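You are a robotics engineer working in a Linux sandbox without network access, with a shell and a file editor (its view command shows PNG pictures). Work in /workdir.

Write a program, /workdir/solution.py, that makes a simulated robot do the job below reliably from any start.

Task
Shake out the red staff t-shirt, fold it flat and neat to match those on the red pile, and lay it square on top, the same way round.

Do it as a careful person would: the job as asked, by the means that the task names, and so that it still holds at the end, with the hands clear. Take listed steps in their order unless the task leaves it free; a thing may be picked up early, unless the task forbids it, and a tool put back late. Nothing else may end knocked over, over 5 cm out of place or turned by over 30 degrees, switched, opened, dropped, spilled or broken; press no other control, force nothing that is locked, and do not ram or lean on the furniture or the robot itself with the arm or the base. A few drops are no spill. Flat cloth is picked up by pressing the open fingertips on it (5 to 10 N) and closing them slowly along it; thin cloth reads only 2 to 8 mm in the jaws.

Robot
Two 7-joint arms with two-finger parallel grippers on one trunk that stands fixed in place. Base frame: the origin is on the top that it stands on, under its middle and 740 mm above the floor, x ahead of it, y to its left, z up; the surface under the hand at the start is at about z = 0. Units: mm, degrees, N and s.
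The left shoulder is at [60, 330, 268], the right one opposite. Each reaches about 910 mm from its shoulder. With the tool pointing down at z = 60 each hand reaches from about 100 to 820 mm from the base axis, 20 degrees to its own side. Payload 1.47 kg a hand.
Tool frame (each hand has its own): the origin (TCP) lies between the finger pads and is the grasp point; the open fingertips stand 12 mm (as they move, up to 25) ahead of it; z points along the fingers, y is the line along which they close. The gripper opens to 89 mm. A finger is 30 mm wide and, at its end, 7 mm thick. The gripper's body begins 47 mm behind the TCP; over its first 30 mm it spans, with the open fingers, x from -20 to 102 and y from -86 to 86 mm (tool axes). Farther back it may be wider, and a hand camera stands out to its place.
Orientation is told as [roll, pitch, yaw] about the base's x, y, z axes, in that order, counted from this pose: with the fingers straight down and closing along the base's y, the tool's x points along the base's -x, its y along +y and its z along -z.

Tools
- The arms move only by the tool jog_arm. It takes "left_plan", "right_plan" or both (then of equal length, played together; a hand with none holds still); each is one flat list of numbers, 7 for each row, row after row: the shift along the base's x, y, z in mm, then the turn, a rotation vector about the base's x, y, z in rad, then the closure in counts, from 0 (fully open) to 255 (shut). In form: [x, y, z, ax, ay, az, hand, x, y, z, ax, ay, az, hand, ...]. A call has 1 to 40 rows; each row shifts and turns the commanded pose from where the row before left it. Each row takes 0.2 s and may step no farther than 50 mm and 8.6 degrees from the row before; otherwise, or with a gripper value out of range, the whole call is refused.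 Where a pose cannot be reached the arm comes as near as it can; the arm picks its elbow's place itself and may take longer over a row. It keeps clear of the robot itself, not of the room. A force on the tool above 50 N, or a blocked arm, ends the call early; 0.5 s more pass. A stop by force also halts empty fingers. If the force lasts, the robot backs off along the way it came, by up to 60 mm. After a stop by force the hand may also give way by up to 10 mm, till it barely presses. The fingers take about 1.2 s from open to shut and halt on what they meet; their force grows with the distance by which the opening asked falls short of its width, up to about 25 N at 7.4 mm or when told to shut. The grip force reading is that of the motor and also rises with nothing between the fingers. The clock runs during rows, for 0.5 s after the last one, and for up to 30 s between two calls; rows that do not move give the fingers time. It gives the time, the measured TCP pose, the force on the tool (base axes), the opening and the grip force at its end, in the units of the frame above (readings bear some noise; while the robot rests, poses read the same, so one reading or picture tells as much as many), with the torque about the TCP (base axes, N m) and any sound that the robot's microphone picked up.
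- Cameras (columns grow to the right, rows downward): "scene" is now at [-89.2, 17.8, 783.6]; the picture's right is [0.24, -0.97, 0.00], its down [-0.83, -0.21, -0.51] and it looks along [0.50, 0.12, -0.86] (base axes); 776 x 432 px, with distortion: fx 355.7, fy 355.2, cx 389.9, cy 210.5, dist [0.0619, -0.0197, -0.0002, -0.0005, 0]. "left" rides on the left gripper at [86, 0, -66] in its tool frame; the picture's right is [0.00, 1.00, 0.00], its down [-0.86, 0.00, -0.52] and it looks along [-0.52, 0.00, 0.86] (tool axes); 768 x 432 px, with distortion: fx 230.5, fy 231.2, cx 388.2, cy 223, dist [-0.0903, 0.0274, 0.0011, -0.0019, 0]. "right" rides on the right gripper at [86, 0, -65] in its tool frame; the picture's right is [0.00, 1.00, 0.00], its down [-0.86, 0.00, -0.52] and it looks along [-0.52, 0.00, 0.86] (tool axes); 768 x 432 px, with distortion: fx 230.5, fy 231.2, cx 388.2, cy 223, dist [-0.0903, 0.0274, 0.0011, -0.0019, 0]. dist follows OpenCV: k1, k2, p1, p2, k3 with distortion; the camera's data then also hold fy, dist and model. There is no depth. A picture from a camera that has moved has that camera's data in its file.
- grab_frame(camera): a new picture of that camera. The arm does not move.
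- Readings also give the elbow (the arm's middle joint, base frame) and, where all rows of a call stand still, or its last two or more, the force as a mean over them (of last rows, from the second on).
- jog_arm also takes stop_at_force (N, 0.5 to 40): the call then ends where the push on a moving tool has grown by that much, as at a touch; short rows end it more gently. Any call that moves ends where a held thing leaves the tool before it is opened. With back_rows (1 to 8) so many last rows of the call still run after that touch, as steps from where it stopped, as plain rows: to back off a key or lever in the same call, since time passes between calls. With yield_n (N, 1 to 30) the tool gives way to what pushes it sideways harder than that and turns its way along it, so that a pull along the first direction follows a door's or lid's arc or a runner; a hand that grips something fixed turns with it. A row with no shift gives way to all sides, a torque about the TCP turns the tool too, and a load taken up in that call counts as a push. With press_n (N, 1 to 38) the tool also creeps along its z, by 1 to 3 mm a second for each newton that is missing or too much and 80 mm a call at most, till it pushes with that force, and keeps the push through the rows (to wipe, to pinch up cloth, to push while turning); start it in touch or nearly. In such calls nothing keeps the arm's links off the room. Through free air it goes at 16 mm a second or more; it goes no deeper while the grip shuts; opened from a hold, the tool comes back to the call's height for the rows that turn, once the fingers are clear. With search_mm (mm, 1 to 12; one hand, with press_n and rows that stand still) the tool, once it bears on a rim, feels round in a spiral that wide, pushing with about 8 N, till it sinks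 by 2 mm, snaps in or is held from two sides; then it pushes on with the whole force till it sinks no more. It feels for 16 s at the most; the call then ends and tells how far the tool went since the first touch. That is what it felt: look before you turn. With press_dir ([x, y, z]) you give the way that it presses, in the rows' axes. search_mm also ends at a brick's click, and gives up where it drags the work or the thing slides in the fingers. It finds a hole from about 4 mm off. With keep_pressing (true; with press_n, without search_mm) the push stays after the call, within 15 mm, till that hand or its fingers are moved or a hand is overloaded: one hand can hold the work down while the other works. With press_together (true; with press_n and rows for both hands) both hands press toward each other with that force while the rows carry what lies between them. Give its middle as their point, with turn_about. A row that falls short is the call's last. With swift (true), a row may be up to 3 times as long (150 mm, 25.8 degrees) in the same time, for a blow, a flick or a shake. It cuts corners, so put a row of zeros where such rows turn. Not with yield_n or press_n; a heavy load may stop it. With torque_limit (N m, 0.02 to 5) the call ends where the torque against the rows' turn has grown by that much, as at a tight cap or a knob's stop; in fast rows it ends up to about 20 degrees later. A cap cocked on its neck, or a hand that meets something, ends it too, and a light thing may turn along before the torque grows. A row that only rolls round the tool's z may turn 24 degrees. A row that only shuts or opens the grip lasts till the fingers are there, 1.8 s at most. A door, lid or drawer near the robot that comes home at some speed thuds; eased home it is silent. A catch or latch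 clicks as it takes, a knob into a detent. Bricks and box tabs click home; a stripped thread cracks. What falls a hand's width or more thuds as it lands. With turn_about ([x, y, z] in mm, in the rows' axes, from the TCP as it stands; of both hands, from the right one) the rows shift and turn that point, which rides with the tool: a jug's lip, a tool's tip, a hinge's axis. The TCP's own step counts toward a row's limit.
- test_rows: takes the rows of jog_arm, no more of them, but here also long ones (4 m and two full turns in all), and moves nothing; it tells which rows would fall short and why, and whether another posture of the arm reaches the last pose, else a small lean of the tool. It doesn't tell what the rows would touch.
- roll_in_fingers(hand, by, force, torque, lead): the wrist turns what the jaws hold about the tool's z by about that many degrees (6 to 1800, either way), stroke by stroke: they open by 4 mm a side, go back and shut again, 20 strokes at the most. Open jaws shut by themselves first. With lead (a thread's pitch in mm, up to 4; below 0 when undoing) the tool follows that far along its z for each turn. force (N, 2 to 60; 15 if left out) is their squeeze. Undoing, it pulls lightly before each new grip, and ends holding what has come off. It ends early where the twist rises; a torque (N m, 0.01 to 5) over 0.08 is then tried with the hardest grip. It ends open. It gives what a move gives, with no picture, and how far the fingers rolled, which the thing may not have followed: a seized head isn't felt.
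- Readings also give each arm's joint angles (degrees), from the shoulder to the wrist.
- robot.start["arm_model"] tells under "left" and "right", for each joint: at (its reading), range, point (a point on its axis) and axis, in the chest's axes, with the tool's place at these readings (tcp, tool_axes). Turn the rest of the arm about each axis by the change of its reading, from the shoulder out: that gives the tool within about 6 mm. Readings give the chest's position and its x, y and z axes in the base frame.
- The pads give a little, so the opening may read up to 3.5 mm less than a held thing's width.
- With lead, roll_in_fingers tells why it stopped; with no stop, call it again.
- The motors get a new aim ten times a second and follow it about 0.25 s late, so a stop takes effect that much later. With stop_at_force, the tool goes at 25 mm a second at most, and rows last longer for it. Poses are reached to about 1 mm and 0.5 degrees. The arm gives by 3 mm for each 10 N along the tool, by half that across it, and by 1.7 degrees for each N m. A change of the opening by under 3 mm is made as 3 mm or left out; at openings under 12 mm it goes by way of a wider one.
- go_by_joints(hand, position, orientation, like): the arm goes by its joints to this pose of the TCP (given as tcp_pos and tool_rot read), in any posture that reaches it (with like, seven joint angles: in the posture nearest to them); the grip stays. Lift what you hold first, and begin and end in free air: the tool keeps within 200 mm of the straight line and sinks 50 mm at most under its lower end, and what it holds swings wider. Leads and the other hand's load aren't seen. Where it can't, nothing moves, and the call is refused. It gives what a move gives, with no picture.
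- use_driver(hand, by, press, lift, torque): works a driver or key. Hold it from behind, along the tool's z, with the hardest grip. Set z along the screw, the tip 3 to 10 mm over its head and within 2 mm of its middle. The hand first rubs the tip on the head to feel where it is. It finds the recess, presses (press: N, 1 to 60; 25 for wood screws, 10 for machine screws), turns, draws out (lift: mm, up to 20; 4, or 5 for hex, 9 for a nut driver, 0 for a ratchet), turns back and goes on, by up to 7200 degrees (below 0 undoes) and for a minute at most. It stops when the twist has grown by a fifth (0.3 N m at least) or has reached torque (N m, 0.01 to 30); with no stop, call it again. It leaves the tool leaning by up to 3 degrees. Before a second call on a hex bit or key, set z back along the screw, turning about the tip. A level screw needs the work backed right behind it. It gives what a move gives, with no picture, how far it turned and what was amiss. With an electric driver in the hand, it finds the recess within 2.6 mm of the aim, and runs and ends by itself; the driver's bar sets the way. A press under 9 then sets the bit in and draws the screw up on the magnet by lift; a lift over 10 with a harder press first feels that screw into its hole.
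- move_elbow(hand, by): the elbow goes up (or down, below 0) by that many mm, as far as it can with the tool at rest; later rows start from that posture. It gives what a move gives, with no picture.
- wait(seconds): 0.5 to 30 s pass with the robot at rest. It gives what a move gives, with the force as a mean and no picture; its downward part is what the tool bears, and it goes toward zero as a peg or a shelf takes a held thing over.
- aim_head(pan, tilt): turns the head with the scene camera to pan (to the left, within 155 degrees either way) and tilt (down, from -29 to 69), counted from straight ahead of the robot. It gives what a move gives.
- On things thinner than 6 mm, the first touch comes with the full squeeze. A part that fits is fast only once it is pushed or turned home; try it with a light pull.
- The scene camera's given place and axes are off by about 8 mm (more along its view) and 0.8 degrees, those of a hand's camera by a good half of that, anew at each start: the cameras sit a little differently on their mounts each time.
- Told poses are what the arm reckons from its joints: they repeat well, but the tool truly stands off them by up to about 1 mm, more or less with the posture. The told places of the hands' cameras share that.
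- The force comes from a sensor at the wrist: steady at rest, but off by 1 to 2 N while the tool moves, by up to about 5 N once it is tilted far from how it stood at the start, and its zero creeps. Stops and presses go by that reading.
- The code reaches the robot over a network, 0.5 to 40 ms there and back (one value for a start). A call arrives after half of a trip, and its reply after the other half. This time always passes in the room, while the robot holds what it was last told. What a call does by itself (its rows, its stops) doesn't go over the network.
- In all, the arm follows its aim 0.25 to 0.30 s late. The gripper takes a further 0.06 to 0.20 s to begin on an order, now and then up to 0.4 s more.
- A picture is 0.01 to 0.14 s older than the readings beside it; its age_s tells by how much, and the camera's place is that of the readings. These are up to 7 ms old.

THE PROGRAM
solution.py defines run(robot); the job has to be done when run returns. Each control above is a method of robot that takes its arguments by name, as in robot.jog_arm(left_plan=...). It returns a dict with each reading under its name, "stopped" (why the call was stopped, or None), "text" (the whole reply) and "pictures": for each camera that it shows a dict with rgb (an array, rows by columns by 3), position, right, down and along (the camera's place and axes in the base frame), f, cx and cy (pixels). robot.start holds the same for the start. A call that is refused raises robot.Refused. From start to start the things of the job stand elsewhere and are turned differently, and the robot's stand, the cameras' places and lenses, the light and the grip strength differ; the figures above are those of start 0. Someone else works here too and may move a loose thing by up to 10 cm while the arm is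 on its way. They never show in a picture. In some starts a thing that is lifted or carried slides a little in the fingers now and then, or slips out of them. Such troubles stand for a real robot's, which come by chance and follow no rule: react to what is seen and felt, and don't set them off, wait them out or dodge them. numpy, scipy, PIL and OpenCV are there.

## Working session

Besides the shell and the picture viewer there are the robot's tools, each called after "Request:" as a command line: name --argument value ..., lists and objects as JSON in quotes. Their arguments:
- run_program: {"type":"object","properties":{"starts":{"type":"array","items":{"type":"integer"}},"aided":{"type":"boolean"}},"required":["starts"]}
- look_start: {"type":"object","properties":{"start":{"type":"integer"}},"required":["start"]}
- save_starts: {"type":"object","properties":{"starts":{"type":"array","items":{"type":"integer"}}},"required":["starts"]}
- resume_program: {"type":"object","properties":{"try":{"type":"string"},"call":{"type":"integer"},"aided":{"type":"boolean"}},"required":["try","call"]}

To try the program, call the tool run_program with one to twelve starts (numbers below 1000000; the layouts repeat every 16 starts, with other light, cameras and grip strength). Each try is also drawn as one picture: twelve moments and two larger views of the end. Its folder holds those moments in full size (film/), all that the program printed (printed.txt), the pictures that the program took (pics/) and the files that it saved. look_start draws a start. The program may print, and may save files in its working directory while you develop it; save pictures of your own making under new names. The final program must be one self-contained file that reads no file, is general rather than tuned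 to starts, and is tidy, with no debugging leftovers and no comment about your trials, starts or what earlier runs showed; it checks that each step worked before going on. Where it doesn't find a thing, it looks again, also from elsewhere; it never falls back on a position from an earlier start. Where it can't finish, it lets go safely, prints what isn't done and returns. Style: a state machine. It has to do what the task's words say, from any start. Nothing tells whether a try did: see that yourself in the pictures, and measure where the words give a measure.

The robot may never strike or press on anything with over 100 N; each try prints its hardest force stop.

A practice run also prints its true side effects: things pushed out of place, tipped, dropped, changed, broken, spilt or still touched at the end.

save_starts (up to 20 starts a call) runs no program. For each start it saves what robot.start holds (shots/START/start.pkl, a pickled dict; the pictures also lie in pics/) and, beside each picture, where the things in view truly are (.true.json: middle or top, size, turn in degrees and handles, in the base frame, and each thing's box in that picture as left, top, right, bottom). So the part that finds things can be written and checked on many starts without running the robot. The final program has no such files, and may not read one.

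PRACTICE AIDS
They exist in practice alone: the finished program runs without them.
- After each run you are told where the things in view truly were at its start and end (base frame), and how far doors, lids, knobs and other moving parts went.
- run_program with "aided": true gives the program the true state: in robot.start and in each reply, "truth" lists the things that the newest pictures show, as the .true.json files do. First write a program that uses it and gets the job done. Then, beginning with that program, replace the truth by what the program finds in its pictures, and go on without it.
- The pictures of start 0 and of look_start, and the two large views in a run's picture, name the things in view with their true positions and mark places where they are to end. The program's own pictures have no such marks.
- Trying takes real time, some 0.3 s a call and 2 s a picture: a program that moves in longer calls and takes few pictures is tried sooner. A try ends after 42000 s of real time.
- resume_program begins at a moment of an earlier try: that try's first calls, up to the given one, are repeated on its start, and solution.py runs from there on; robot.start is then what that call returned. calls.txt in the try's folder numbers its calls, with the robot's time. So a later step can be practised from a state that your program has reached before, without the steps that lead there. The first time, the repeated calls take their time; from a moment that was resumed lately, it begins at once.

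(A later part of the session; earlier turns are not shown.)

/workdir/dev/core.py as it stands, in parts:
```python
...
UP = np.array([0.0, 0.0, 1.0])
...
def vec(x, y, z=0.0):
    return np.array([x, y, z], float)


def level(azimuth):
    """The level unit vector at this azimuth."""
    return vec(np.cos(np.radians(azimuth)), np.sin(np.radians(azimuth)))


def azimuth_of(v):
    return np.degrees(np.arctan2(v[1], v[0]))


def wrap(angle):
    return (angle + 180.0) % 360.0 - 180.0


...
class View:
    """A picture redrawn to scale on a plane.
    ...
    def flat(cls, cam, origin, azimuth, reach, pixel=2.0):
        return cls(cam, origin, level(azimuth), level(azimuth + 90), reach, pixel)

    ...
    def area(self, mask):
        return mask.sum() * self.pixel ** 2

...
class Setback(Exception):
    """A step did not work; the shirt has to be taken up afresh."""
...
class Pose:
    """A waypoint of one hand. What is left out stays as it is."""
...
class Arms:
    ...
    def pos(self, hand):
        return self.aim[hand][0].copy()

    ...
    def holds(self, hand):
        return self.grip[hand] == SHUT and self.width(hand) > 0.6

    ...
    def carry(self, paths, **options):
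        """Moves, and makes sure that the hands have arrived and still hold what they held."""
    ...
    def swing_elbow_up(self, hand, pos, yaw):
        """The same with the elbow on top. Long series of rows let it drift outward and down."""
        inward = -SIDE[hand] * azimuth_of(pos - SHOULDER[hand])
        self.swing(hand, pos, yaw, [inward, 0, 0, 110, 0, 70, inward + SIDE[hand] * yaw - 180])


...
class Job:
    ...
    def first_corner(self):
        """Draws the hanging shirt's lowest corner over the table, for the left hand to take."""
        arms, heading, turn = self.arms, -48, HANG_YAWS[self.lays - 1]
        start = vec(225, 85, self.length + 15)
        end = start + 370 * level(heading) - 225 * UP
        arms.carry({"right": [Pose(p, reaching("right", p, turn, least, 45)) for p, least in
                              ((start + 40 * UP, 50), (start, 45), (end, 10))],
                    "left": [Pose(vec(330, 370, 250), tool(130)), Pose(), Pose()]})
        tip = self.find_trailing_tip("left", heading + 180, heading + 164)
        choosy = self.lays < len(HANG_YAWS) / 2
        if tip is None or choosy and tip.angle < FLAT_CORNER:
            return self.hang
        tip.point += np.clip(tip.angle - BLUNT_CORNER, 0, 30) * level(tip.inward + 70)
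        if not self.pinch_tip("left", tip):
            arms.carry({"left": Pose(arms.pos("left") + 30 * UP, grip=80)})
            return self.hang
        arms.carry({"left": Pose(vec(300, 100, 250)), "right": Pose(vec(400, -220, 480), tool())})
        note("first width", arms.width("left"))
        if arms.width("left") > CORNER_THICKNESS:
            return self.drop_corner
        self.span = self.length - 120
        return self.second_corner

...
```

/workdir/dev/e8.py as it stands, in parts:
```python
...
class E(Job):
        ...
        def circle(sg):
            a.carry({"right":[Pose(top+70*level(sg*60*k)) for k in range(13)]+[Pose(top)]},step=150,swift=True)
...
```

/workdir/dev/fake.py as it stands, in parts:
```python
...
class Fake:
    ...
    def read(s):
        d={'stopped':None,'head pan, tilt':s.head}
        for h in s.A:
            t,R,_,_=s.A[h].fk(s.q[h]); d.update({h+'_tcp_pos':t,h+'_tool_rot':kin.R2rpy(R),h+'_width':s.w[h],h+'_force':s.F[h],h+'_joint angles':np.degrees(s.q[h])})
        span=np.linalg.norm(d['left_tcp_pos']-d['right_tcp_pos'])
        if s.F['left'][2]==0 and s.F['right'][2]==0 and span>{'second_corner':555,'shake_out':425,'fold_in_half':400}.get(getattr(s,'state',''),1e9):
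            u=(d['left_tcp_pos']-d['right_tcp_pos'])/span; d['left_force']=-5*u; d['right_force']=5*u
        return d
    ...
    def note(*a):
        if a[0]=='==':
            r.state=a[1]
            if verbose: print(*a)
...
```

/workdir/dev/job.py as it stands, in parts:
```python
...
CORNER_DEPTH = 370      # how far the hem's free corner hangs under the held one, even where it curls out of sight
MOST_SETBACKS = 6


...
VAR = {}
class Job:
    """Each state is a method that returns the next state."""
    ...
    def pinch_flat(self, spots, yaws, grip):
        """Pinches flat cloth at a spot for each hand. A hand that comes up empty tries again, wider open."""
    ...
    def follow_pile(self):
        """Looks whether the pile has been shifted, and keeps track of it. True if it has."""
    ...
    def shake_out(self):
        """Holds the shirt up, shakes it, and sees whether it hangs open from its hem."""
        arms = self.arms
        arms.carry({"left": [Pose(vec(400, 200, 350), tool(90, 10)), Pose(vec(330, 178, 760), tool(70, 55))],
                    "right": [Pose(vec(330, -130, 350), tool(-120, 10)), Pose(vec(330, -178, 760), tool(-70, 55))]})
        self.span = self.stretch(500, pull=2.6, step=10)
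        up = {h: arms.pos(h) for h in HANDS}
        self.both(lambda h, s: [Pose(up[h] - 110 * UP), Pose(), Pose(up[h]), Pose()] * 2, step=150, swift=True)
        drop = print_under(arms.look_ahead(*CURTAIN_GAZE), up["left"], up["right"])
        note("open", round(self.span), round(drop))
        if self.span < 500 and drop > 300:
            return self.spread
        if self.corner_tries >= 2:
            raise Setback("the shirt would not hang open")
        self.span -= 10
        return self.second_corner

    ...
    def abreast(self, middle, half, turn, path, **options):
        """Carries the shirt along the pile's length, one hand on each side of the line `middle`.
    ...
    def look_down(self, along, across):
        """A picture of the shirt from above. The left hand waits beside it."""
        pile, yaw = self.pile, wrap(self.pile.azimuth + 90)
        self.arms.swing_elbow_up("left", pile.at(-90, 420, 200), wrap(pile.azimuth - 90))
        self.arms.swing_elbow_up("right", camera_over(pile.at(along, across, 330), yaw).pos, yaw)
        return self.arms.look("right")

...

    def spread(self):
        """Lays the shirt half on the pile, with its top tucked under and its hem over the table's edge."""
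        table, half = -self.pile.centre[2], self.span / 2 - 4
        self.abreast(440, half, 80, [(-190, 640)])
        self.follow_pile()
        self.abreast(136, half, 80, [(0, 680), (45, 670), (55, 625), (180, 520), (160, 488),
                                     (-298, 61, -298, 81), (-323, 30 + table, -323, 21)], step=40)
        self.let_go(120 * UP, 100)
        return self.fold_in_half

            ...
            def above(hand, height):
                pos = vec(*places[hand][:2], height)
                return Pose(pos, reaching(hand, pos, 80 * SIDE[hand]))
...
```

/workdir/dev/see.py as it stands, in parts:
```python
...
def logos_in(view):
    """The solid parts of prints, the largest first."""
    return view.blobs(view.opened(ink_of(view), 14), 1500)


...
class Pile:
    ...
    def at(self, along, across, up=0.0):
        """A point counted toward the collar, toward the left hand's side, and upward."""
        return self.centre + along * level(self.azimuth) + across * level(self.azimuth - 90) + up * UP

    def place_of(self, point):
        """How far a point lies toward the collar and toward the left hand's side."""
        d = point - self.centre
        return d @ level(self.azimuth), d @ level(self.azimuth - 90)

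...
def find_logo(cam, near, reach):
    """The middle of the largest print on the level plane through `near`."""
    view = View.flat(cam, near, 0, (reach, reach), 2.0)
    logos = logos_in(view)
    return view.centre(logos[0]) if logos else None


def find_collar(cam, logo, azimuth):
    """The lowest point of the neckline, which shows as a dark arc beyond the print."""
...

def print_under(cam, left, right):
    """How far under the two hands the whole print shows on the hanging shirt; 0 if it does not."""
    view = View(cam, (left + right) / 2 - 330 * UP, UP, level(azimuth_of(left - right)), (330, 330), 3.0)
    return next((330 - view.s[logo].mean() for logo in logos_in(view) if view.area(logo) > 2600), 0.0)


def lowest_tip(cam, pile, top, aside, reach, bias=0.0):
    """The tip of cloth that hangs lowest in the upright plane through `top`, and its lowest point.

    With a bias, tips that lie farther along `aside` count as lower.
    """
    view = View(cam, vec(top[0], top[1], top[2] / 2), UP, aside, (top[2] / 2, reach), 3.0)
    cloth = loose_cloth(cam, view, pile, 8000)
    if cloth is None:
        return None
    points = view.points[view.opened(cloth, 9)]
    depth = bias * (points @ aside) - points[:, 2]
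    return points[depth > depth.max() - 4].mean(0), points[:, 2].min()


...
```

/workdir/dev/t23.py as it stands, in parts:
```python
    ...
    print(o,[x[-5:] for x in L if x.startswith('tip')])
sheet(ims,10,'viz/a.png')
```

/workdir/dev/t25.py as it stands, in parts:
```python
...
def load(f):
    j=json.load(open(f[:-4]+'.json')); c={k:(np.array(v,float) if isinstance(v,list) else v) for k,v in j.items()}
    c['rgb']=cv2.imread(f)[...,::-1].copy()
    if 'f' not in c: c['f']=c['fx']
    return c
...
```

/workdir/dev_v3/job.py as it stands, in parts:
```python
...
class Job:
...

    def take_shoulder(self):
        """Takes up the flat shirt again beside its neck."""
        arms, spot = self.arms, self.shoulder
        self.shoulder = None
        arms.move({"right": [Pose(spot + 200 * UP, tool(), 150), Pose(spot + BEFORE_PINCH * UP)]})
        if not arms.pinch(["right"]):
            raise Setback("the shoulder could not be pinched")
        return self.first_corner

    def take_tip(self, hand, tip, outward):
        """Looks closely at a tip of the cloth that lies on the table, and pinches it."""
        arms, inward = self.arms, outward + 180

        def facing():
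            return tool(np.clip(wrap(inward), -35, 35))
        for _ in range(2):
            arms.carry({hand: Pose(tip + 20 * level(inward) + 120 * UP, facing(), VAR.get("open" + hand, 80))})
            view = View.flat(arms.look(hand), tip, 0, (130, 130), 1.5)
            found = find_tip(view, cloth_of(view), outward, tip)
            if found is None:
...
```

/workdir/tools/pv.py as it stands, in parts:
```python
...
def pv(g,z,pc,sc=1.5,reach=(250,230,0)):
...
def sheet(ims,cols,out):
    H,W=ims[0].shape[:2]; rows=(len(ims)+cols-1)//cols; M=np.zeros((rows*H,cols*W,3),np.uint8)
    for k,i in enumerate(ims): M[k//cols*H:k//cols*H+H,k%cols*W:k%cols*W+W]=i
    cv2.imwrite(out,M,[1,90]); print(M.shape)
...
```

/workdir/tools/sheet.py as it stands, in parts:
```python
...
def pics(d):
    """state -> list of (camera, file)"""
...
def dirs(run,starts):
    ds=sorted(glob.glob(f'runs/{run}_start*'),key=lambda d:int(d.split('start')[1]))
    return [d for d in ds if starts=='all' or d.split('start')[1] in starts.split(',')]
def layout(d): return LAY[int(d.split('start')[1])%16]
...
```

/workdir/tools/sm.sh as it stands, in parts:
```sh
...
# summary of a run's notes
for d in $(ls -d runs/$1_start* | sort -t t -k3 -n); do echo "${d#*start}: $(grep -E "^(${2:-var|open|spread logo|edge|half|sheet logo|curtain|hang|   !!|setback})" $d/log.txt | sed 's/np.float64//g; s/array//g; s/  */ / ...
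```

```bash
cd /workdir && cp -r dev dev_v10 && python - <<'EOF'
import re
s=open('dev/see.py').read()
old=s[s.index('def print_under'):s.index('def lowest_tip')]
new='''def print_under(cam, left, right):
    """How far under the two hands, and off their middle, the whole print shows on the hanging shirt; else zeros."""
    view = View(cam, (left + right) / 2 - 330 * UP, UP, level(azimuth_of(left - right)), (330, 330), 3.0)
    logo = next((logo for logo in logos_in(view) if view.area(logo) > 2600), None)
    return (0.0, 0.0) if logo is None else (330 - view.s[logo].mean(), view.t[logo].mean())


'''
open('dev/see.py','w').write(s.replace(old,new))
s=open('dev/job.py').read()
s=s.replace('''        drop = print_under(''','''        drop, twist = print_under(''')
s=s.replace('''note("open", round(self.span), round(drop))''','''note("open", round(self.span), round(drop), round(twist))''')
s=s.replace('''            return self.spread
        if self.corner_tries >= 2:''','''            return self.spread if abs(twist) < MOST_TWIST else self.take_shoulder
        if self.corner_tries >= 2:''')
s=s.replace('''MOST_SETBACKS = 6
''','''MOST_TWIST = 40         # how far the print hangs off the middle where the hem is held by its very corners
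MOST_SETBACKS = 6
''')
s=s.replace('''    def spread(self):''','''    def take_shoulder(self):
        """The hem is held beside its corners. Lays the shirt down face up, and starts afresh from its shoulder."""
        arms, pile, half = self.arms, self.pile, self.span / 2 - 4
        self.abreast(440, half, 80, [(-190, 640)])
        self.abreast(120, half, 80, [(0, 680), (150, 665), (150, 610), (115, 565), (-290, 170), (-270, 40)], step=40)
        arms.carry({"right": [Pose(grip=100), Pose(arms.pos("right") + 120 * UP)]})
        cam = self.look_down(0, 170)
        logo = find_logo(cam, pile.at(-80, 100), 220)
        if logo is None:
            raise Setback("the shirt does not show its print")
        neck = find_collar(cam, logo, pile.azimuth)
        along, across = pile.place_of(logo + 165 * level(pile.azimuth) if neck is None else neck)
        note("neck", np.round(pile.place_of(logo)), neck is not None, round(along), round(across))
        self.pinch_flat({"right": pile.at(along + 20, across - VAR.get("g", 100))}, {"right": VAR.get("yaw", 0)}, 150)
        arms.carry({"left": [Pose(grip=80), Pose(pile.at(-200, 420, 200))]})
        self.lays = self.corner_tries = 0
        raise Setback("the hem was not held by its corners")

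    def spread(self):''')
s=s.replace('''        """A picture of the shirt from above. The left hand waits beside it."""
        pile, yaw = self.pile, wrap(self.pile.azimuth + 90)
        self.arms.swing_elbow_up("left", pile.at(-90, 420, 200), wrap(pile.azimuth - 90))
''','''        """A picture of the shirt from above. The left hand, if it is free, waits beside it."""
        pile, yaw = self.pile, wrap(self.pile.azimuth + 90)
        if not self.arms.holds("left"):
            self.arms.swing_elbow_up("left", pile.at(-90, 420, 200), wrap(pile.azimuth - 90))
''')
open('dev/job.py','w').write(s)
EOF
cat > dev/e9.py <<'EOF'
# every hem hold is followed by a forced take_shoulder; stops at about 340 s
YAWS0=HANG_YAWS
class E(Job):
    def late(s): return s.arms.robot.t>335
    def hang(s): return None if s.late() else Job.hang(s)
    def grab(s): return None if s.arms.robot.t>60 else Job.grab(s)
    def shake_out(s):
        global HANG_YAWS,FLAT_CORNER
        n=Job.shake_out(s)
        HANG_YAWS,FLAT_CORNER=YAWS0,104
        if s.arms.robot.t>275: return None
        return s.take_shoulder if n==s.spread else n
def setup(n):
    global HANG_YAWS,FLAT_CORNER
    VAR.update(dict(zip(('g','yaw'),[(100,0),(135,0),(100,25),(100,-25)][n%4])))
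    if n%3==0: HANG_YAWS,FLAT_CORNER=(-135,)+YAWS0[1:],0
    return E
EOF
python dev/build.py dev dev/e9.py; cat dev/fake.py
```

```text
"""kinematic stand-in with stubbed vision: postures along the whole job"""
import sys,pickle,subprocess; sys.path[:0]=['/workdir/tools','/workdir/dev']
import os,kin, numpy as np, types
from scipy.spatial.transform import Rotation as Rot
src=''.join(open(f'/workdir/dev/{p}.py').read() for p in ('base','see','arms','job'))
C=types.ModuleType('C'); sys.modules['C']=C; exec(src,C.__dict__)
PC={'A':(538,-194),'B':(574,-229),'C':(538,-265),'D':(467,-265),'E':(503,-229)}
class Fake:
    class Refused(Exception): pass
    def __init__(s,i,verbose):
        s.A=kin.arms(i); s.q={h:s.A[h].q0.copy() for h in s.A}; s.w={h:88. for h in s.A}; s.v=verbose; s.head=[0,0]; s.F={h:[0,0,0] for h in s.A}
        s.aim={h:s.A[h].fk(s.q[h])[:2] for h in s.A}; s.start=s.read(); s.stat={}; s.state=''
    def read(s):
        d={'stopped':None,'head pan, tilt':s.head}
        for h in s.A:
            t,R,_,_=s.A[h].fk(s.q[h]); d.update({h+'_tcp_pos':t,h+'_tool_rot':kin.R2rpy(R),h+'_width':s.w[h],h+'_force':s.F[h],h+'_joint angles':np.degrees(s.q[h])})
        span=np.linalg.norm(d['left_tcp_pos']-d['right_tcp_pos'])
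        if s.F['left'][2]==0 and s.F['right'][2]==0 and span>{'second_corner':555,'shake_out':425,'fold_in_half':400}.get(getattr(s,'state',''),1e9):
            u=(d['left_tcp_pos']-d['right_tcp_pos'])/span; d['left_force']=-5*u; d['right_force']=5*u
        return d
    def jog_arm(s,**k):
        for h in s.A:
            s.F[h]=[0,0,0]
            if h+'_plan' not in k: continue
            if 'press_n' in k: s.F[h]=[0,0,6]
            for r in np.reshape(k[h+'_plan'],(-1,7)):
                p,R=s.aim[h]; p=p+r[:3]; R=Rot.from_rotvec(r[3:6]).as_matrix()@R; s.aim[h]=(p,R)
                s.q[h],e=s.A[h].track(s.q[h],p,R); s.w[h]=max(3.5,89*(1-r[6]/255))
                P=s.A[h].fk(s.q[h])[2]; m=np.degrees(np.minimum(s.q[h]-s.A[h].lim[:,0],s.A[h].lim[:,1]-s.q[h]))
                st=s.stat.setdefault((s.state,h),dict(e=0,z=999,m=999,j=0,q1=0))
                st['e']=max(st['e'],e[0]); st['z']=min(st['z'],P[3][2]); st['q1']=max(st['q1'],np.degrees(s.q[h][0]))
                if m.min()<st['m']: st['m']=m.min(); st['j']=m.argmin()+1
            if s.v==h: print('  ',np.degrees(s.q[h]).round().astype(int),s.aim[h][0].round(),kin.R2rpy(s.aim[h][1]).round(),'elbow',P[3].round())
        return s.read()
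    def go_by_joints(s,hand,position,orientation,like):
        s.aim[hand]=(np.array(position),kin.rpy2R(orientation)); q,a,b=s.A[hand].step(np.radians(like),*s.aim[hand],it=200)
        if s.v==hand: print('   GO',np.degrees(s.q[hand]).round(),'->',np.degrees(q).round(),round(a),round(b))
        s.q[hand]=q; return s.read()
    def aim_head(s,pan,tilt): s.head=[pan,tilt]; return s.read()
def play(lay,start=0,verbose=None,Job=None):
    r=Fake(start,verbose); vec=C.vec
    P=C.Pile(vec(*PC[lay],39),226.,350,277,None); P.logo=P.at(-77,0)
    C.Arms.look=lambda s,c:None; C.find_pile=lambda *a:P; C.remounted=lambda *a:None; C.mount_error=lambda *a:np.zeros(6)
    C.View=types.SimpleNamespace(flat=lambda *a:None); C.cloth_of=lambda v:None
    C.find_logo=lambda cam,near,reach:near; C.print_under=lambda *a:380; C.find_collar=lambda cam,logo,az:logo+155*C.level(az)+12*C.level(az-90)
    bad=[int(os.environ.get('BAD',0))]
    def ft(v,c,out,near=None):
        if near is None: return C.Tip(vec(235,140,5) if out<140 else vec(230,20,5),0,0)
        bad[0]-=1; return C.Tip(near,out+180+(0 if out<140 else 12),120 if bad[0]<0 else 90) if bad[0]<0 or bad[0]%2 and False else None
    C.relief=lambda *a:0; C.humps_in=lambda p,z:[] if z>80 else [P.at(-125,-105,35),P.at(95,100,35),P.at(100,-100,35),P.at(-125,100,35)]; C.jutting=lambda *a:0; C.find_tip=ft; C.loose_cloth=lambda *a:1
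    C.lowest_tip=lambda cam,pile,top,aside,reach,bias=0:(vec(425,37,290),290) if bias else (vec(350,50,255),800-int(os.environ.get('LEN',545)))
    class J(Job or C.Job):
        def find_heap(s,cam): m=P.at(-80,300); return m,m+vec(-40,40),10
        def trailing_tip(s,out): return vec(235,140,5) if out<140 else vec(230,20,5)
        def cloth_on_line(s,cam,mid,az,reach): return (-80,20) if reach<200 else (-165,150)
        def hem_test(s): pass
        def lies_flat(s,*a): return True
    def note(*a):
        if a[0]=='==':
            r.state=a[1]
            if verbose: print(*a)
    C.note=note; C.VAR.update(strict=False,most=0)
    j=J(r); tch=C.Arms.touch
    def touch(s,hands,force):
        if r.state=='survey': s.move({'right':C.Pose(vec(*s.pos('right')[:2],64))})
        s.move({h:C.Pose() for h in hands},press_n=force)
    C.Arms.touch=touch
    j.run(); return r.stat
if __name__=='__main__':
    if len(sys.argv)>1: play(sys.argv[1],0,sys.argv[2])
    else:
        S={l:play(l) for l in PC}
        for k in S['A']: print('%-14s %-5s'%k,*['| e%3d z%3d q1 %3d m%3d/%d'%(S[l][k]['e'],S[l][k]['z'],S[l][k]['q1'],S[l][k]['m'],S[l][k]['j']) for l in S if k in S[l]])
```

```bash
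cd /workdir && sed -i 's/C.print_under=lambda \*a:380;/tw=[0,int(os.environ.get("TW",0))]; C.print_under=lambda *a:(380,tw.pop());/; s/most=0)/most=1)/' dev/fake.py && TW=-90 python dev/fake.py 2>&1 | grep -v "^The\|survey\|pat \|inspect\|fold_\|lay_on\|grab"
```

```text
take_shoulder: the hem was not held by its corners
take_shoulder: the hem was not held by its corners
take_shoulder: the hem was not held by its corners
take_shoulder: the hem was not held by its corners
take_shoulder: the hem was not held by its corners
hang           left  | e  0 z482 q1  39 m 27/7 | e  0 z482 q1  39 m 27/7 | e  0 z482 q1  39 m 27/7 | e  0 z482 q1  39 m 27/7 | e  0 z482 q1  39 m 27/7
hang           right | e  0 z533 q1  60 m  5/7 | e  0 z537 q1  57 m  0/7 | e  0 z544 q1  76 m  5/7 | e  0 z546 q1  57 m  2/7 | e  0 z550 q1  57 m  4/7
first_corner   left  | e  0 z481 q1  35 m 12/4 | e  0 z482 q1  35 m 12/4 | e  0 z481 q1  35 m 12/4 | e  0 z481 q1  35 m 12/4 | e  0 z480 q1  35 m 12/4
first_corner   right | e  0 z535 q1  77 m 18/7 | e  0 z528 q1  73 m 15/7 | e  0 z533 q1  91 m 26/7 | e  0 z530 q1  69 m 16/7 | e  0 z533 q1  73 m 17/7
second_corner  left  | e  0 z463 q1  29 m 44/4 | e  0 z464 q1  29 m 44/4 | e  0 z463 q1  29 m 44/4 | e  0 z463 q1  29 m 44/4 | e  0 z463 q1  29 m 44/4
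second_corner  right | e  0 z457 q1 128 m  0/7 | e  2 z460 q1 132 m  0/7 | e  0 z442 q1 122 m 11/7 | e  0 z463 q1  92 m  0/7 | e  0 z460 q1 113 m  0/7
shake_out      left  | e  0 z485 q1  22 m 52/4 | e  0 z486 q1  22 m 52/4 | e  0 z485 q1  22 m 52/4 | e  0 z485 q1  22 m 52/4 | e  0 z484 q1  22 m 52/4
shake_out      right | e  0 z494 q1  20 m 34/4 | e  0 z494 q1  20 m 34/4 | e  0 z494 q1  20 m 34/4 | e  0 z494 q1  20 m 34/4 | e  0 z494 q1  20 m 34/4
take_shoulder  left  | e  0 z524 q1  16 m 39/4 | e  0 z528 q1  17 m 46/4 | e  0 z514 q1  17 m 43/4 | e  0 z489 q1  17 m 33/4 | e  0 z510 q1  16 m 36/4
take_shoulder  right | e  0 z416 q1  31 m  4/7 | e  0 z404 q1  31 m  0/7 | e  0 z422 q1 110 m  0/7 | e  0 z426 q1  33 m  0/7 | e  0 z427 q1  32 m  1/7
spread         left  | e  0 z521 q1   0 m 46/4 | e  0 z516 q1   0 m 54/4 | e  0 z514 q1   0 m 50/4 | e  0 z490 q1   0 m 38/4 | e  0 z504 q1   0 m 42/4
spread         right | e  0 z383 q1  31 m 26/7 | e  0 z343 q1  31 m 21/7 | e  0 z397 q1  32 m 18/7 | e  0 z418 q1  33 m 17/7 | e  0 z407 q1  32 m 22/7
```

```bash
cd /workdir && python - <<'EOF'
s=open('dev/job.py').read()
s=s.replace('''        self.pinch_flat({"right": pile.at(along + 20, across - VAR.get("g", 100))}, {"right": VAR.get("yaw", 0)}, 150)
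''','''        spot = pile.at(along + 20, across - VAR.get("g", 100))
        arms.swing_elbow_up("right", spot + 250 * UP, VAR.get("yaw", 0))
        self.pinch_flat({"right": spot}, {"right": VAR.get("yaw", 0)}, 150)
''')
s=s.replace('''        self.abreast(440, half, 80, [(-190, 640)])
        self.abreast(120,''','''        self.abreast(440, half, 80, [(-190, 640)])
        self.follow_pile()
        self.abreast(120,''').replace("arms, pile, half = self.arms, self.pile, self.span / 2 - 4","arms, half = self.arms, self.span / 2 - 4").replace('''        cam = self.look_down(0, 170)
        logo = find_logo(cam, pile.at(-80''','''        pile, cam = self.pile, self.look_down(0, 170)
        logo = find_logo(cam, pile.at(-80''')
open('dev/job.py','w').write(s)
EOF
cat > dev/e9.py <<'EOF'
# every hem hold is followed by a forced take_shoulder; stops at about 340 s
YAWS0=HANG_YAWS
class E(Job):
    def late(s): return s.arms.robot.t>335
    def hang(s): return None if s.late() else Job.hang(s)
    def grab(s): return None if s.arms.robot.t>60 else Job.grab(s)
    def shake_out(s):
        global HANG_YAWS,FLAT_CORNER
        n=Job.shake_out(s)
        if n==s.second_corner: return n
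        HANG_YAWS,FLAT_CORNER=tuple(y+VAR['dyaw'] for y in YAWS0),104
        if s.arms.robot.t>275: return None
        return s.take_shoulder
def setup(n):
    global HANG_YAWS,FLAT_CORNER
    VAR.update(dict(zip(('g','yaw','dyaw'),[(100,0,0),(135,0,0),(100,-25,0),(100,-44,-44)][n%4])))
    if n%3==0: HANG_YAWS,FLAT_CORNER=(-135,)+YAWS0[1:],0
    return E
EOF
python dev/build.py dev dev/e9.py; TW=-90 python dev/fake.py 2>&1 | grep "take_sh.*|\|hang "
```

```text
hang           left  | e  0 z482 q1  39 m 27/7 | e  0 z482 q1  39 m 27/7 | e  0 z482 q1  39 m 27/7 | e  0 z482 q1  39 m 27/7 | e  0 z482 q1  39 m 27/7
hang           right | e  0 z533 q1  60 m  5/7 | e  0 z537 q1  57 m  0/7 | e  0 z544 q1  76 m  5/7 | e  0 z547 q1  57 m  2/7 | e  0 z548 q1  57 m  1/7
take_shoulder  left  | e  0 z524 q1  16 m 39/4 | e  0 z528 q1  17 m 46/4 | e  0 z514 q1  17 m 43/4 | e  0 z489 q1  17 m 33/4 | e  0 z510 q1  16 m 36/4
take_shoulder  right | e  0 z416 q1  31 m  5/7 | e  0 z404 q1  31 m  0/7 | e  0 z422 q1 110 m  0/7 | e  0 z426 q1  33 m  0/7 | e  0 z427 q1  32 m  1/7
```

Request:
run_program --starts '[364,365,366,367,368,369,370,371,372,373,374,375]' --aided true

```text
start 364: the program ran to its end; ended at 340 s after 192 calls; force stops 0; side effects: staff shirt is still touched; picture: runs/047_start364/film.png
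truly, at the start (base frame, mm): red staff t-shirt middle [375.0, 44.0, 46.0], its own corners (two of the hem, then the upper outer ends) [[430.0, -48.0, 2.0], [415.0, -14.0, 1.0], [477.0, 21.0, 30.0], [469.0, 9.0, 4.0]], the middle of its top edge [341.0, 95.0, 80.0], 12% lying open; folded staff t-shirt middle [574.0, -229.0, 29.0], turned 136.0 degrees; folded staff t-shirt middle [573.0, -236.0, 9.0], turned 134.0 degrees; laundry basket middle [322.0, -499.0, 45.0], turned 135.0 degrees
truly, at the end (base frame, mm): red staff t-shirt middle [362.0, 12.0, 428.0], its own corners (two of the hem, then the upper outer ends) [[345.0, -237.0, 749.0], [351.0, 244.0, 748.0], [345.0, 260.0, 229.0], [360.0, -233.0, 208.0]], the middle of its top edge [363.0, 30.0, 126.0], 10% lying open
take_shoulder: the hem was not held by its corners
take_shoulder: the hem was not held by its corners

start 365: the program ran to its end; ended at 144 s after 78 calls; force stops 0; side effects: none; picture: runs/047_start365/film.png
truly, at the start (base frame, mm): red staff t-shirt middle [283.0, 5.0, 46.0], its own corners (two of the hem, then the upper outer ends) [[307.0, -100.0, 2.0], [303.0, -64.0, 1.0], [373.0, -49.0, 30.0], [361.0, -58.0, 4.0]], the middle of its top edge [266.0, 64.0, 80.0], 12% lying open; folded staff t-shirt middle [467.0, -265.0, 29.0], turned 136.0 degrees; folded staff t-shirt middle [467.0, -272.0, 9.0], turned 134.0 degrees; laundry basket middle [216.0, -534.0, 45.0], turned 135.0 degrees
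truly, at the end (base frame, mm): red staff t-shirt middle [422.0, -160.0, 7.0], its own corners (two of the hem, then the upper outer ends) [[682.0, -95.0, -152.0], [410.0, 164.0, -163.0], [232.0, -101.0, 1.0], [426.0, -433.0, 63.0]], the middle of its top edge [295.0, -280.0, 41.0], 56% lying open; laundry basket middle [209.0, -540.0, 45.0], turned 134.0 degrees; folded staff t-shirt middle [468.0, -265.0, 29.0], turned 136.0 degrees
take_shoulder: the flat shirt could not be pinched

start 366: the program ran to its end; ended at 346 s after 193 calls; force stops 0; side effects: staff shirt is still touched; picture: runs/047_start366/film.png
truly, at the start (base frame, mm): red staff t-shirt middle [348.0, 88.0, 46.0], its own corners (two of the hem, then the upper outer ends) [[379.0, -15.0, 2.0], [372.0, 21.0, 1.0], [441.0, 41.0, 30.0], [430.0, 32.0, 4.0]], the middle of its top edge [327.0, 146.0, 81.0], 12% lying open; folded staff t-shirt middle [538.0, -194.0, 29.0], turned 136.0 degrees; folded staff t-shirt middle [537.0, -201.0, 9.0], turned 134.0 degrees; laundry basket middle [286.0, -463.0, 45.0], turned 135.0 degrees
truly, at the end (base frame, mm): red staff t-shirt middle [361.0, -18.0, 419.0], its own corners (two of the hem, then the upper outer ends) [[344.0, -225.0, 747.0], [344.0, 211.0, 730.0], [314.0, 211.0, 207.0], [361.0, -245.0, 225.0]], the middle of its top edge [365.0, -6.0, 114.0], 11% lying open
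take_shoulder: the hem was not held by its corners
take_shoulder: the hem was not held by its corners

start 367: the program ran to its end; ended at 397 s after 222 calls; force stops 0; side effects: staff shirt is still touched; picture: runs/047_start367/film.png
truly, at the start (base frame, mm): red staff t-shirt middle [334.0, 57.0, 46.0], its own corners (two of the hem, then the upper outer ends) [[352.0, -49.0, 2.0], [350.0, -12.0, 1.0], [421.0, -1.0, 30.0], [408.0, -9.0, 4.0]], the middle of its top edge [320.0, 117.0, 80.0], 12% lying open; folded staff t-shirt middle [538.0, -194.0, 29.0], turned 136.0 degrees; folded staff t-shirt middle [537.0, -201.0, 9.0], turned 134.0 degrees
truly, at the end (base frame, mm): red staff t-shirt middle [361.0, 1.0, 429.0], its own corners (two of the hem, then the upper outer ends) [[344.0, -170.0, 729.0], [322.0, 158.0, 725.0], [322.0, 141.0, 218.0], [419.0, -115.0, 215.0]], the middle of its top edge [358.0, 27.0, 159.0], 12% lying open
take_shoulder: the hem was not held by its corners

start 368: the program ran to its end; ended at 252 s after 142 calls; force stops 0; side effects: none; picture: runs/047_start368/film.png
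truly, at the start (base frame, mm): red staff t-shirt middle [350.0, 86.0, 46.0], its own corners (two of the hem, then the upper outer ends) [[355.0, -21.0, 2.0], [357.0, 16.0, 1.0], [428.0, 18.0, 30.0], [416.0, 12.0, 4.0]], the middle of its top edge [344.0, 148.0, 80.0], 12% lying open; folded staff t-shirt middle [538.0, -194.0, 29.0], turned 136.0 degrees; folded staff t-shirt middle [537.0, -201.0, 9.0], turned 134.0 degrees
truly, at the end (base frame, mm): red staff t-shirt middle [482.0, -62.0, 7.0], its own corners (two of the hem, then the upper outer ends) [[689.0, -13.0, -168.0], [537.0, 149.0, -171.0], [261.0, -58.0, 1.0], [500.0, -196.0, 40.0]], the middle of its top edge [319.0, -204.0, 10.0], 48% lying open; laundry basket middle [285.0, -465.0, 45.0], turned 135.0 degrees
take_shoulder: the hem was not held by its corners
take_shoulder: the flat shirt could not be pinched

start 369: the program ran to its end; ended at 301 s after 180 calls; force stops 0; side effects: staff shirt is still touched; picture: runs/047_start369/film.png
truly, at the start (base frame, mm): red staff t-shirt middle [433.0, 37.0, 46.0], its own corners (two of the hem, then the upper outer ends) [[473.0, -62.0, 2.0], [463.0, -27.0, 1.0], [530.0, -2.0, 30.0], [519.0, -12.0, 4.0]], the middle of its top edge [406.0, 93.0, 79.0], 12% lying open; folded staff t-shirt middle [574.0, -229.0, 29.0], turned 136.0 degrees; folded staff t-shirt middle [573.0, -236.0, 9.0], turned 134.0 degrees; laundry basket middle [322.0, -499.0, 45.0], turned 135.0 degrees
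truly, at the end (base frame, mm): red staff t-shirt middle [358.0, 12.0, 425.0], its own corners (two of the hem, then the upper outer ends) [[348.0, -247.0, 737.0], [354.0, 244.0, 741.0], [344.0, 239.0, 227.0], [345.0, -223.0, 206.0]], the middle of its top edge [361.0, 18.0, 122.0], 10% lying open

start 370: the program ran to its end; ended at 410 s after 218 calls; force stops 0; side effects: staff shirt is still touched; picture: runs/047_start370/film.png
truly, at the start (base frame, mm): red staff t-shirt middle [337.0, 5.0, 46.0], its own corners (two of the hem, then the upper outer ends) [[350.0, -101.0, 2.0], [349.0, -64.0, 1.0], [420.0, -58.0, 30.0], [408.0, -65.0, 4.0]], the middle of its top edge [327.0, 66.0, 80.0], 12% lying open; folded staff t-shirt middle [538.0, -265.0, 29.0], turned 136.0 degrees; folded staff t-shirt middle [537.0, -272.0, 9.0], turned 134.0 degrees; laundry basket middle [286.0, -534.0, 45.0], turned 135.0 degrees
truly, at the end (base frame, mm): red staff t-shirt middle [363.0, 26.0, 453.0], its own corners (two of the hem, then the upper outer ends) [[340.0, -167.0, 729.0], [344.0, 163.0, 710.0], [304.0, 167.0, 255.0], [429.0, -114.0, 234.0]], the middle of its top edge [351.0, 75.0, 197.0], 13% lying open
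take_shoulder: the hem was not held by its corners

start 371: the program ran to its end; ended at 149 s after 91 calls; force stops 0; side effects: none; picture: runs/047_start371/film.png
truly, at the start (base frame, mm): red staff t-shirt middle [275.0, 6.0, 46.0], its own corners (two of the hem, then the upper outer ends) [[284.0, -100.0, 2.0], [285.0, -64.0, 1.0], [356.0, -60.0, 30.0], [343.0, -67.0, 4.0]], the middle of its top edge [268.0, 68.0, 80.0], 12% lying open; folded staff t-shirt middle [468.0, -265.0, 29.0], turned 136.0 degrees; folded staff t-shirt middle [467.0, -272.0, 9.0], turned 134.0 degrees
truly, at the end (base frame, mm): red staff t-shirt middle [419.0, -135.0, -1.0], its own corners (two of the hem, then the upper outer ends) [[681.0, -114.0, -193.0], [391.0, 178.0, -179.0], [211.0, -48.0, 1.0], [472.0, -426.0, 56.0]], the middle of its top edge [256.0, -331.0, 2.0], 58% lying open; laundry basket middle [215.0, -534.0, 45.0], turned 135.0 degrees; folded staff t-shirt middle [478.0, -254.0, 29.0], turned 137.0 degrees; folded staff t-shirt middle [477.0, -262.0, 9.0], turned 134.0 degrees
take_shoulder: the flat shirt could not be pinched

start 372: the program ran to its end; ended at 280 s after 164 calls; force stops 0; side effects: staff shirt is still touched; picture: runs/047_start372/film.png
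truly, at the start (base frame, mm): red staff t-shirt middle [343.0, 75.0, 46.0], its own corners (two of the hem, then the upper outer ends) [[370.0, -29.0, 2.0], [365.0, 7.0, 1.0], [434.0, 23.0, 30.0], [423.0, 14.0, 4.0]], the middle of its top edge [325.0, 133.0, 80.0], 12% lying open; folded staff t-shirt middle [538.0, -194.0, 29.0], turned 136.0 degrees; folded staff t-shirt middle [537.0, -201.0, 9.0], turned 134.0 degrees
truly, at the end (base frame, mm): red staff t-shirt middle [351.0, -19.0, 407.0], its own corners (two of the hem, then the upper outer ends) [[347.0, -221.0, 737.0], [350.0, 241.0, 745.0], [376.0, 183.0, 197.0], [327.0, -213.0, 198.0]], the middle of its top edge [359.0, -52.0, 104.0], 9% lying open

start 373: the program ran to its end; ended at 279 s after 163 calls; force stops 0; side effects: staff shirt is still touched; picture: runs/047_start373/film.png
truly, at the start (base frame, mm): red staff t-shirt middle [344.0, 85.0, 46.0], its own corners (two of the hem, then the upper outer ends) [[350.0, -22.0, 2.0], [352.0, 14.0, 1.0], [423.0, 17.0, 30.0], [411.0, 11.0, 4.0]], the middle of its top edge [338.0, 146.0, 80.0], 12% lying open; folded staff t-shirt middle [538.0, -194.0, 29.0], turned 136.0 degrees; folded staff t-shirt middle [537.0, -201.0, 9.0], turned 134.0 degrees
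truly, at the end (base frame, mm): red staff t-shirt middle [364.0, -12.0, 432.0], its own corners (two of the hem, then the upper outer ends) [[342.0, -196.0, 730.0], [342.0, 174.0, 720.0], [346.0, 172.0, 228.0], [410.0, -217.0, 247.0]], the middle of its top edge [369.0, 12.0, 137.0], 11% lying open
take_shoulder: the hem was not held by its corners

start 374: the program ran to its end; ended at 242 s after 136 calls; force stops 0; side effects: none; picture: runs/047_start374/film.png
truly, at the start (base frame, mm): red staff t-shirt middle [303.0, 53.0, 47.0], its own corners (two of the hem, then the upper outer ends) [[366.0, -34.0, 2.0], [347.0, -2.0, 1.0], [406.0, 39.0, 30.0], [399.0, 26.0, 4.0]], the middle of its top edge [264.0, 101.0, 81.0], 12% lying open; folded staff t-shirt middle [538.0, -194.0, 29.0], turned 136.0 degrees; folded staff t-shirt middle [537.0, -201.0, 9.0], turned 134.0 degrees; laundry basket middle [286.0, -463.0, 45.0], turned 135.0 degrees
truly, at the end (base frame, mm): red staff t-shirt middle [486.0, -36.0, -6.0], its own corners (two of the hem, then the upper outer ends) [[743.0, -64.0, -200.0], [506.0, 191.0, -217.0], [247.0, 42.0, 1.0], [548.0, -254.0, 40.0]], the middle of its top edge [314.0, -173.0, 4.0], 50% lying open; laundry basket middle [286.0, -463.0, 45.0], turned 135.0 degrees
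take_shoulder: the hem was not held by its corners
take_shoulder: the flat shirt could not be pinched

start 375: the program ran to its end; ended at 383 s after 203 calls; force stops 0; side effects: none; picture: runs/047_start375/film.png
truly, at the start (base frame, mm): red staff t-shirt middle [309.0, 57.0, 46.0], its own corners (two of the hem, then the upper outer ends) [[347.0, -43.0, 2.0], [337.0, -8.0, 1.0], [405.0, 16.0, 30.0], [395.0, 6.0, 4.0]], the middle of its top edge [285.0, 114.0, 80.0], 12% lying open; folded staff t-shirt middle [538.0, -194.0, 29.0], turned 136.0 degrees; folded staff t-shirt middle [537.0, -201.0, 9.0], turned 134.0 degrees
truly, at the end (base frame, mm): red staff t-shirt middle [318.0, 11.0, 34.0], its own corners (two of the hem, then the upper outer ends) [[315.0, 95.0, 42.0], [312.0, 147.0, 76.0], [300.0, -148.0, 69.0], [293.0, -1.0, 9.0]], the middle of its top edge [331.0, -88.0, 22.0], 20% lying open; laundry basket middle [286.0, -463.0, 45.0], turned 135.0 degrees
take_shoulder: the hem was not held by its corners
shake_out: the shirt would not hang open
```

```bash
cd /workdir; ls runs | tail -13 | tr '\n' ' '; echo; for d in runs/047_start*; do echo "${d#*start}: $(grep -E "^(var|open|neck|curtain|hang|tip|first w|   !!|setback)" $d/log.txt | sed -E 's/np.float64//g; s/array//g; s/ +/ /g; s/\(\([^)]*\), .depth., /d/; s/hang \[[^]]*\]/H/; s/tip \(\([^)]*\), -?[0-9]+, /t/; s/setback the hem was.*/>>/; s/first width/w/; s/curtain/c/' | cut -c1-70| tr '\n' ';')"; done
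```

```text
046_start362 047_start364 047_start365 047_start366 047_start367 047_start368 047_start369 047_start370 047_start371 047_start372 047_start373 047_start374 047_start375 
364: var {'g': 100, 'yaw': 0, 'dyaw': 0};H 536;t107);w 4.0;c 546 d337);t104);open 426 378 3;neck [ -9. 122.] True 138 148;>>;H 695;t141);w 4.0;c 645 d299);H 689;t104);w 4.0;c 679 d309);t120);open 426 398 -17;neck [ -2. 105.] True 151 118;>>;H 719;t122);w 3.6;c 649 d307);t109);open 456 381 -5;
365: var {'g': 135, 'yaw': 0, 'dyaw': 0};H 539;t123);w 5.7;c 509 d354);t113);open 356 398 -15;neck [ 39. 103.] False 204 103;setback the flat shirt could not be pinched;
366: var {'g': 100, 'yaw': -25, 'dyaw': 0};H 527;t108);w 3.4;c 497 d291);H 536;t133);w 4.6;c 566 d309);t102);open 426 396 4;neck [ 11. 114.] True 164 134;>>;H 686;t145);w 5.7;c 616 d307);t111);open 426 378 18;neck [ 14. 113.] True 166 136;>>;H 713;t105);w 4.2;c 663 d306);t117);open 446 389 -43;
367: var {'g': 100, 'yaw': -44, 'dyaw': -44};H 542;t120);w 4.1;c 552 d350);t108);open 456 366 -7;neck [18. 99.] True 174 110;>>;H 740;t135);w 4.4;c 690 d276);H 740;t157);w 4.4;c 670 d286);H 740;t144);w 3.6;c 690 d275);H 740;t154);w 5.3;c 670 d293);H 740;t166);w 4.1;c 650 d283);H 740;t174);w 3.2;c 690 d256);t114);open 436 382 -64;
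368: var {'g': 100, 'yaw': 0, 'dyaw': 0};H 545;t132);w 2.9;c 535 d350);t111);open 446 373 -19;neck [18. 94.] False 183 94;>>;H 740;t157);w 3.2;c 690 d325);t101);open 446 398 -92;neck [33. 15.] False 198 15;setback the flat shirt could not be pinched;
369: var {'g': 135, 'yaw': 0, 'dyaw': 0};H 533;t179);w 4.4;c 463 d129);H 530;t133);w 3.6;c 540 d263);H 578;t84);w 2.9;c 588 d98);H 554;t127);w 3.9;c 544 d256);H 578;t154);w 5.2;c 508 d118);H 569;t109);w 5.2;c 559 d315);t108);open 466 360 6;
370: var {'g': 100, 'yaw': -25, 'dyaw': 0};H 539;t150);w 3.5;c 509 d366);t100);open 446 368 21;neck [ -3. 137.] True 141 175;>>;H 740;t131);w 2.3;c 710 d211);H 740;t173);w 3.9;c 650 d295);H 740;t127);w 3.1;c 690 d280);H 740;t181);w 3.1;c 650 d292);H 740;t116);w 3.5;c 670 d274);H 740;t153);w 3.1;c 650 d306);t113);open 456 377 -55;
371: var {'g': 100, 'yaw': -44, 'dyaw': -44};H 536;t126);w 4.1;c 566 d357);t109);open 456 393 6;neck [ 22. 117.] False 187 117;setback the flat shirt could not be pinched;
372: var {'g': 100, 'yaw': 0, 'dyaw': 0};H 533;t183);w 4.9;c 483 d179);H 554;t140);w 6.3;H 587;t184);w 3.8;c 477 d190);H 575;t179);w 4.5;c 505 d193);H 578;t159);w 3.8;c 548 d286);H 569;t107);w 2.8;c 599 d315);t108);open 466 392 -3;
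373: var {'g': 135, 'yaw': 0, 'dyaw': 0};H 518;t88);H 518;t100);H 539;t79);w 3.5;c 529 d379);t109);open 426 392 -3;neck [-11. 110.] True 143 126;>>;H 731;t103);H 725;t105);w 4.0;c 695 d277);H 740;t135);w 3.5;c 730 d346);t174);open 406 431 -31;
374: var {'g': 100, 'yaw': -25, 'dyaw': 0};H 533;t129);w 4.8;c 523 d345);t112);open 416 398 20;neck [ 22. 121.] False 187 121;>>;H 740;t184);w 3.7;c 670 d301);t113);open 436 365 0;neck [ 0. 99.] False 165 99;setback the flat shirt could not be pinched;
375: var {'g': 100, 'yaw': -44, 'dyaw': -44};H 536;t101);w 4.0;c 466 d233);H 539;t123);w 4.0;c 489 d282);H 584;t147);w 4.8;c 534 d362);t102);open 436 368 17;neck [ 8. 119.] True 158 146;>>;H 740;t127);w 3.2;c 630 d287);H 740;t132);w 4.0;c 610 d343);t107);open 396 0 0;c 376 d615);t154);open 506 0 0;setback the shirt would not hang open;
```

```bash
cd /workdir
cat > dev/t27.py <<'EOF'
import sys; sys.path[:0]=['/workdir/tools','/workdir/dev']
from sheet import *
lay=[];tips=[]
for d in dirs(sys.argv[1],'all'):
    P=pics(d); redo=False; k=0
    for st,cam,f,l in P:
        if st=='take_shoulder' and cam=='right':
            redo=True; k=0; lay.append(pv(f,42.,PC[layout(d)],0.5,(280,300,110)))
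        if redo and st=='first_corner' and cam=='left':
            k+=1
            if k>2: continue
            m=re.search(r'own (\[\[.*?\]\]) neck',l); own=np.array(eval(m.group(1)),float)
            c=load(f); v=View.flat(c,vec(240,100,5),132,(130,170),1.0)
            im=np.clip((v.rgb-4)*1.4,0,255).astype(np.uint8)[:,:,::-1].copy()
            for p,col in zip(own[:2],((255,0,0),(0,255,0))):
                q=p-v.origin; cv2.circle(im,(int(q@v.aside+170),int(q@v.ahead+130)),4,col,-1)
            cv2.putText(im,d[-3:]+'/'+f.split('/')[-1][:3]+' #%d'%k,(4,250),0,0.5,(0,255,255),1); tips.append(im)
sheet(lay,5,'viz/a.png'); sheet(tips,5,'viz/b.png')
EOF
python dev/t27.py 047
```

```text
(843, 1505, 3)
(783, 1705, 3)
```

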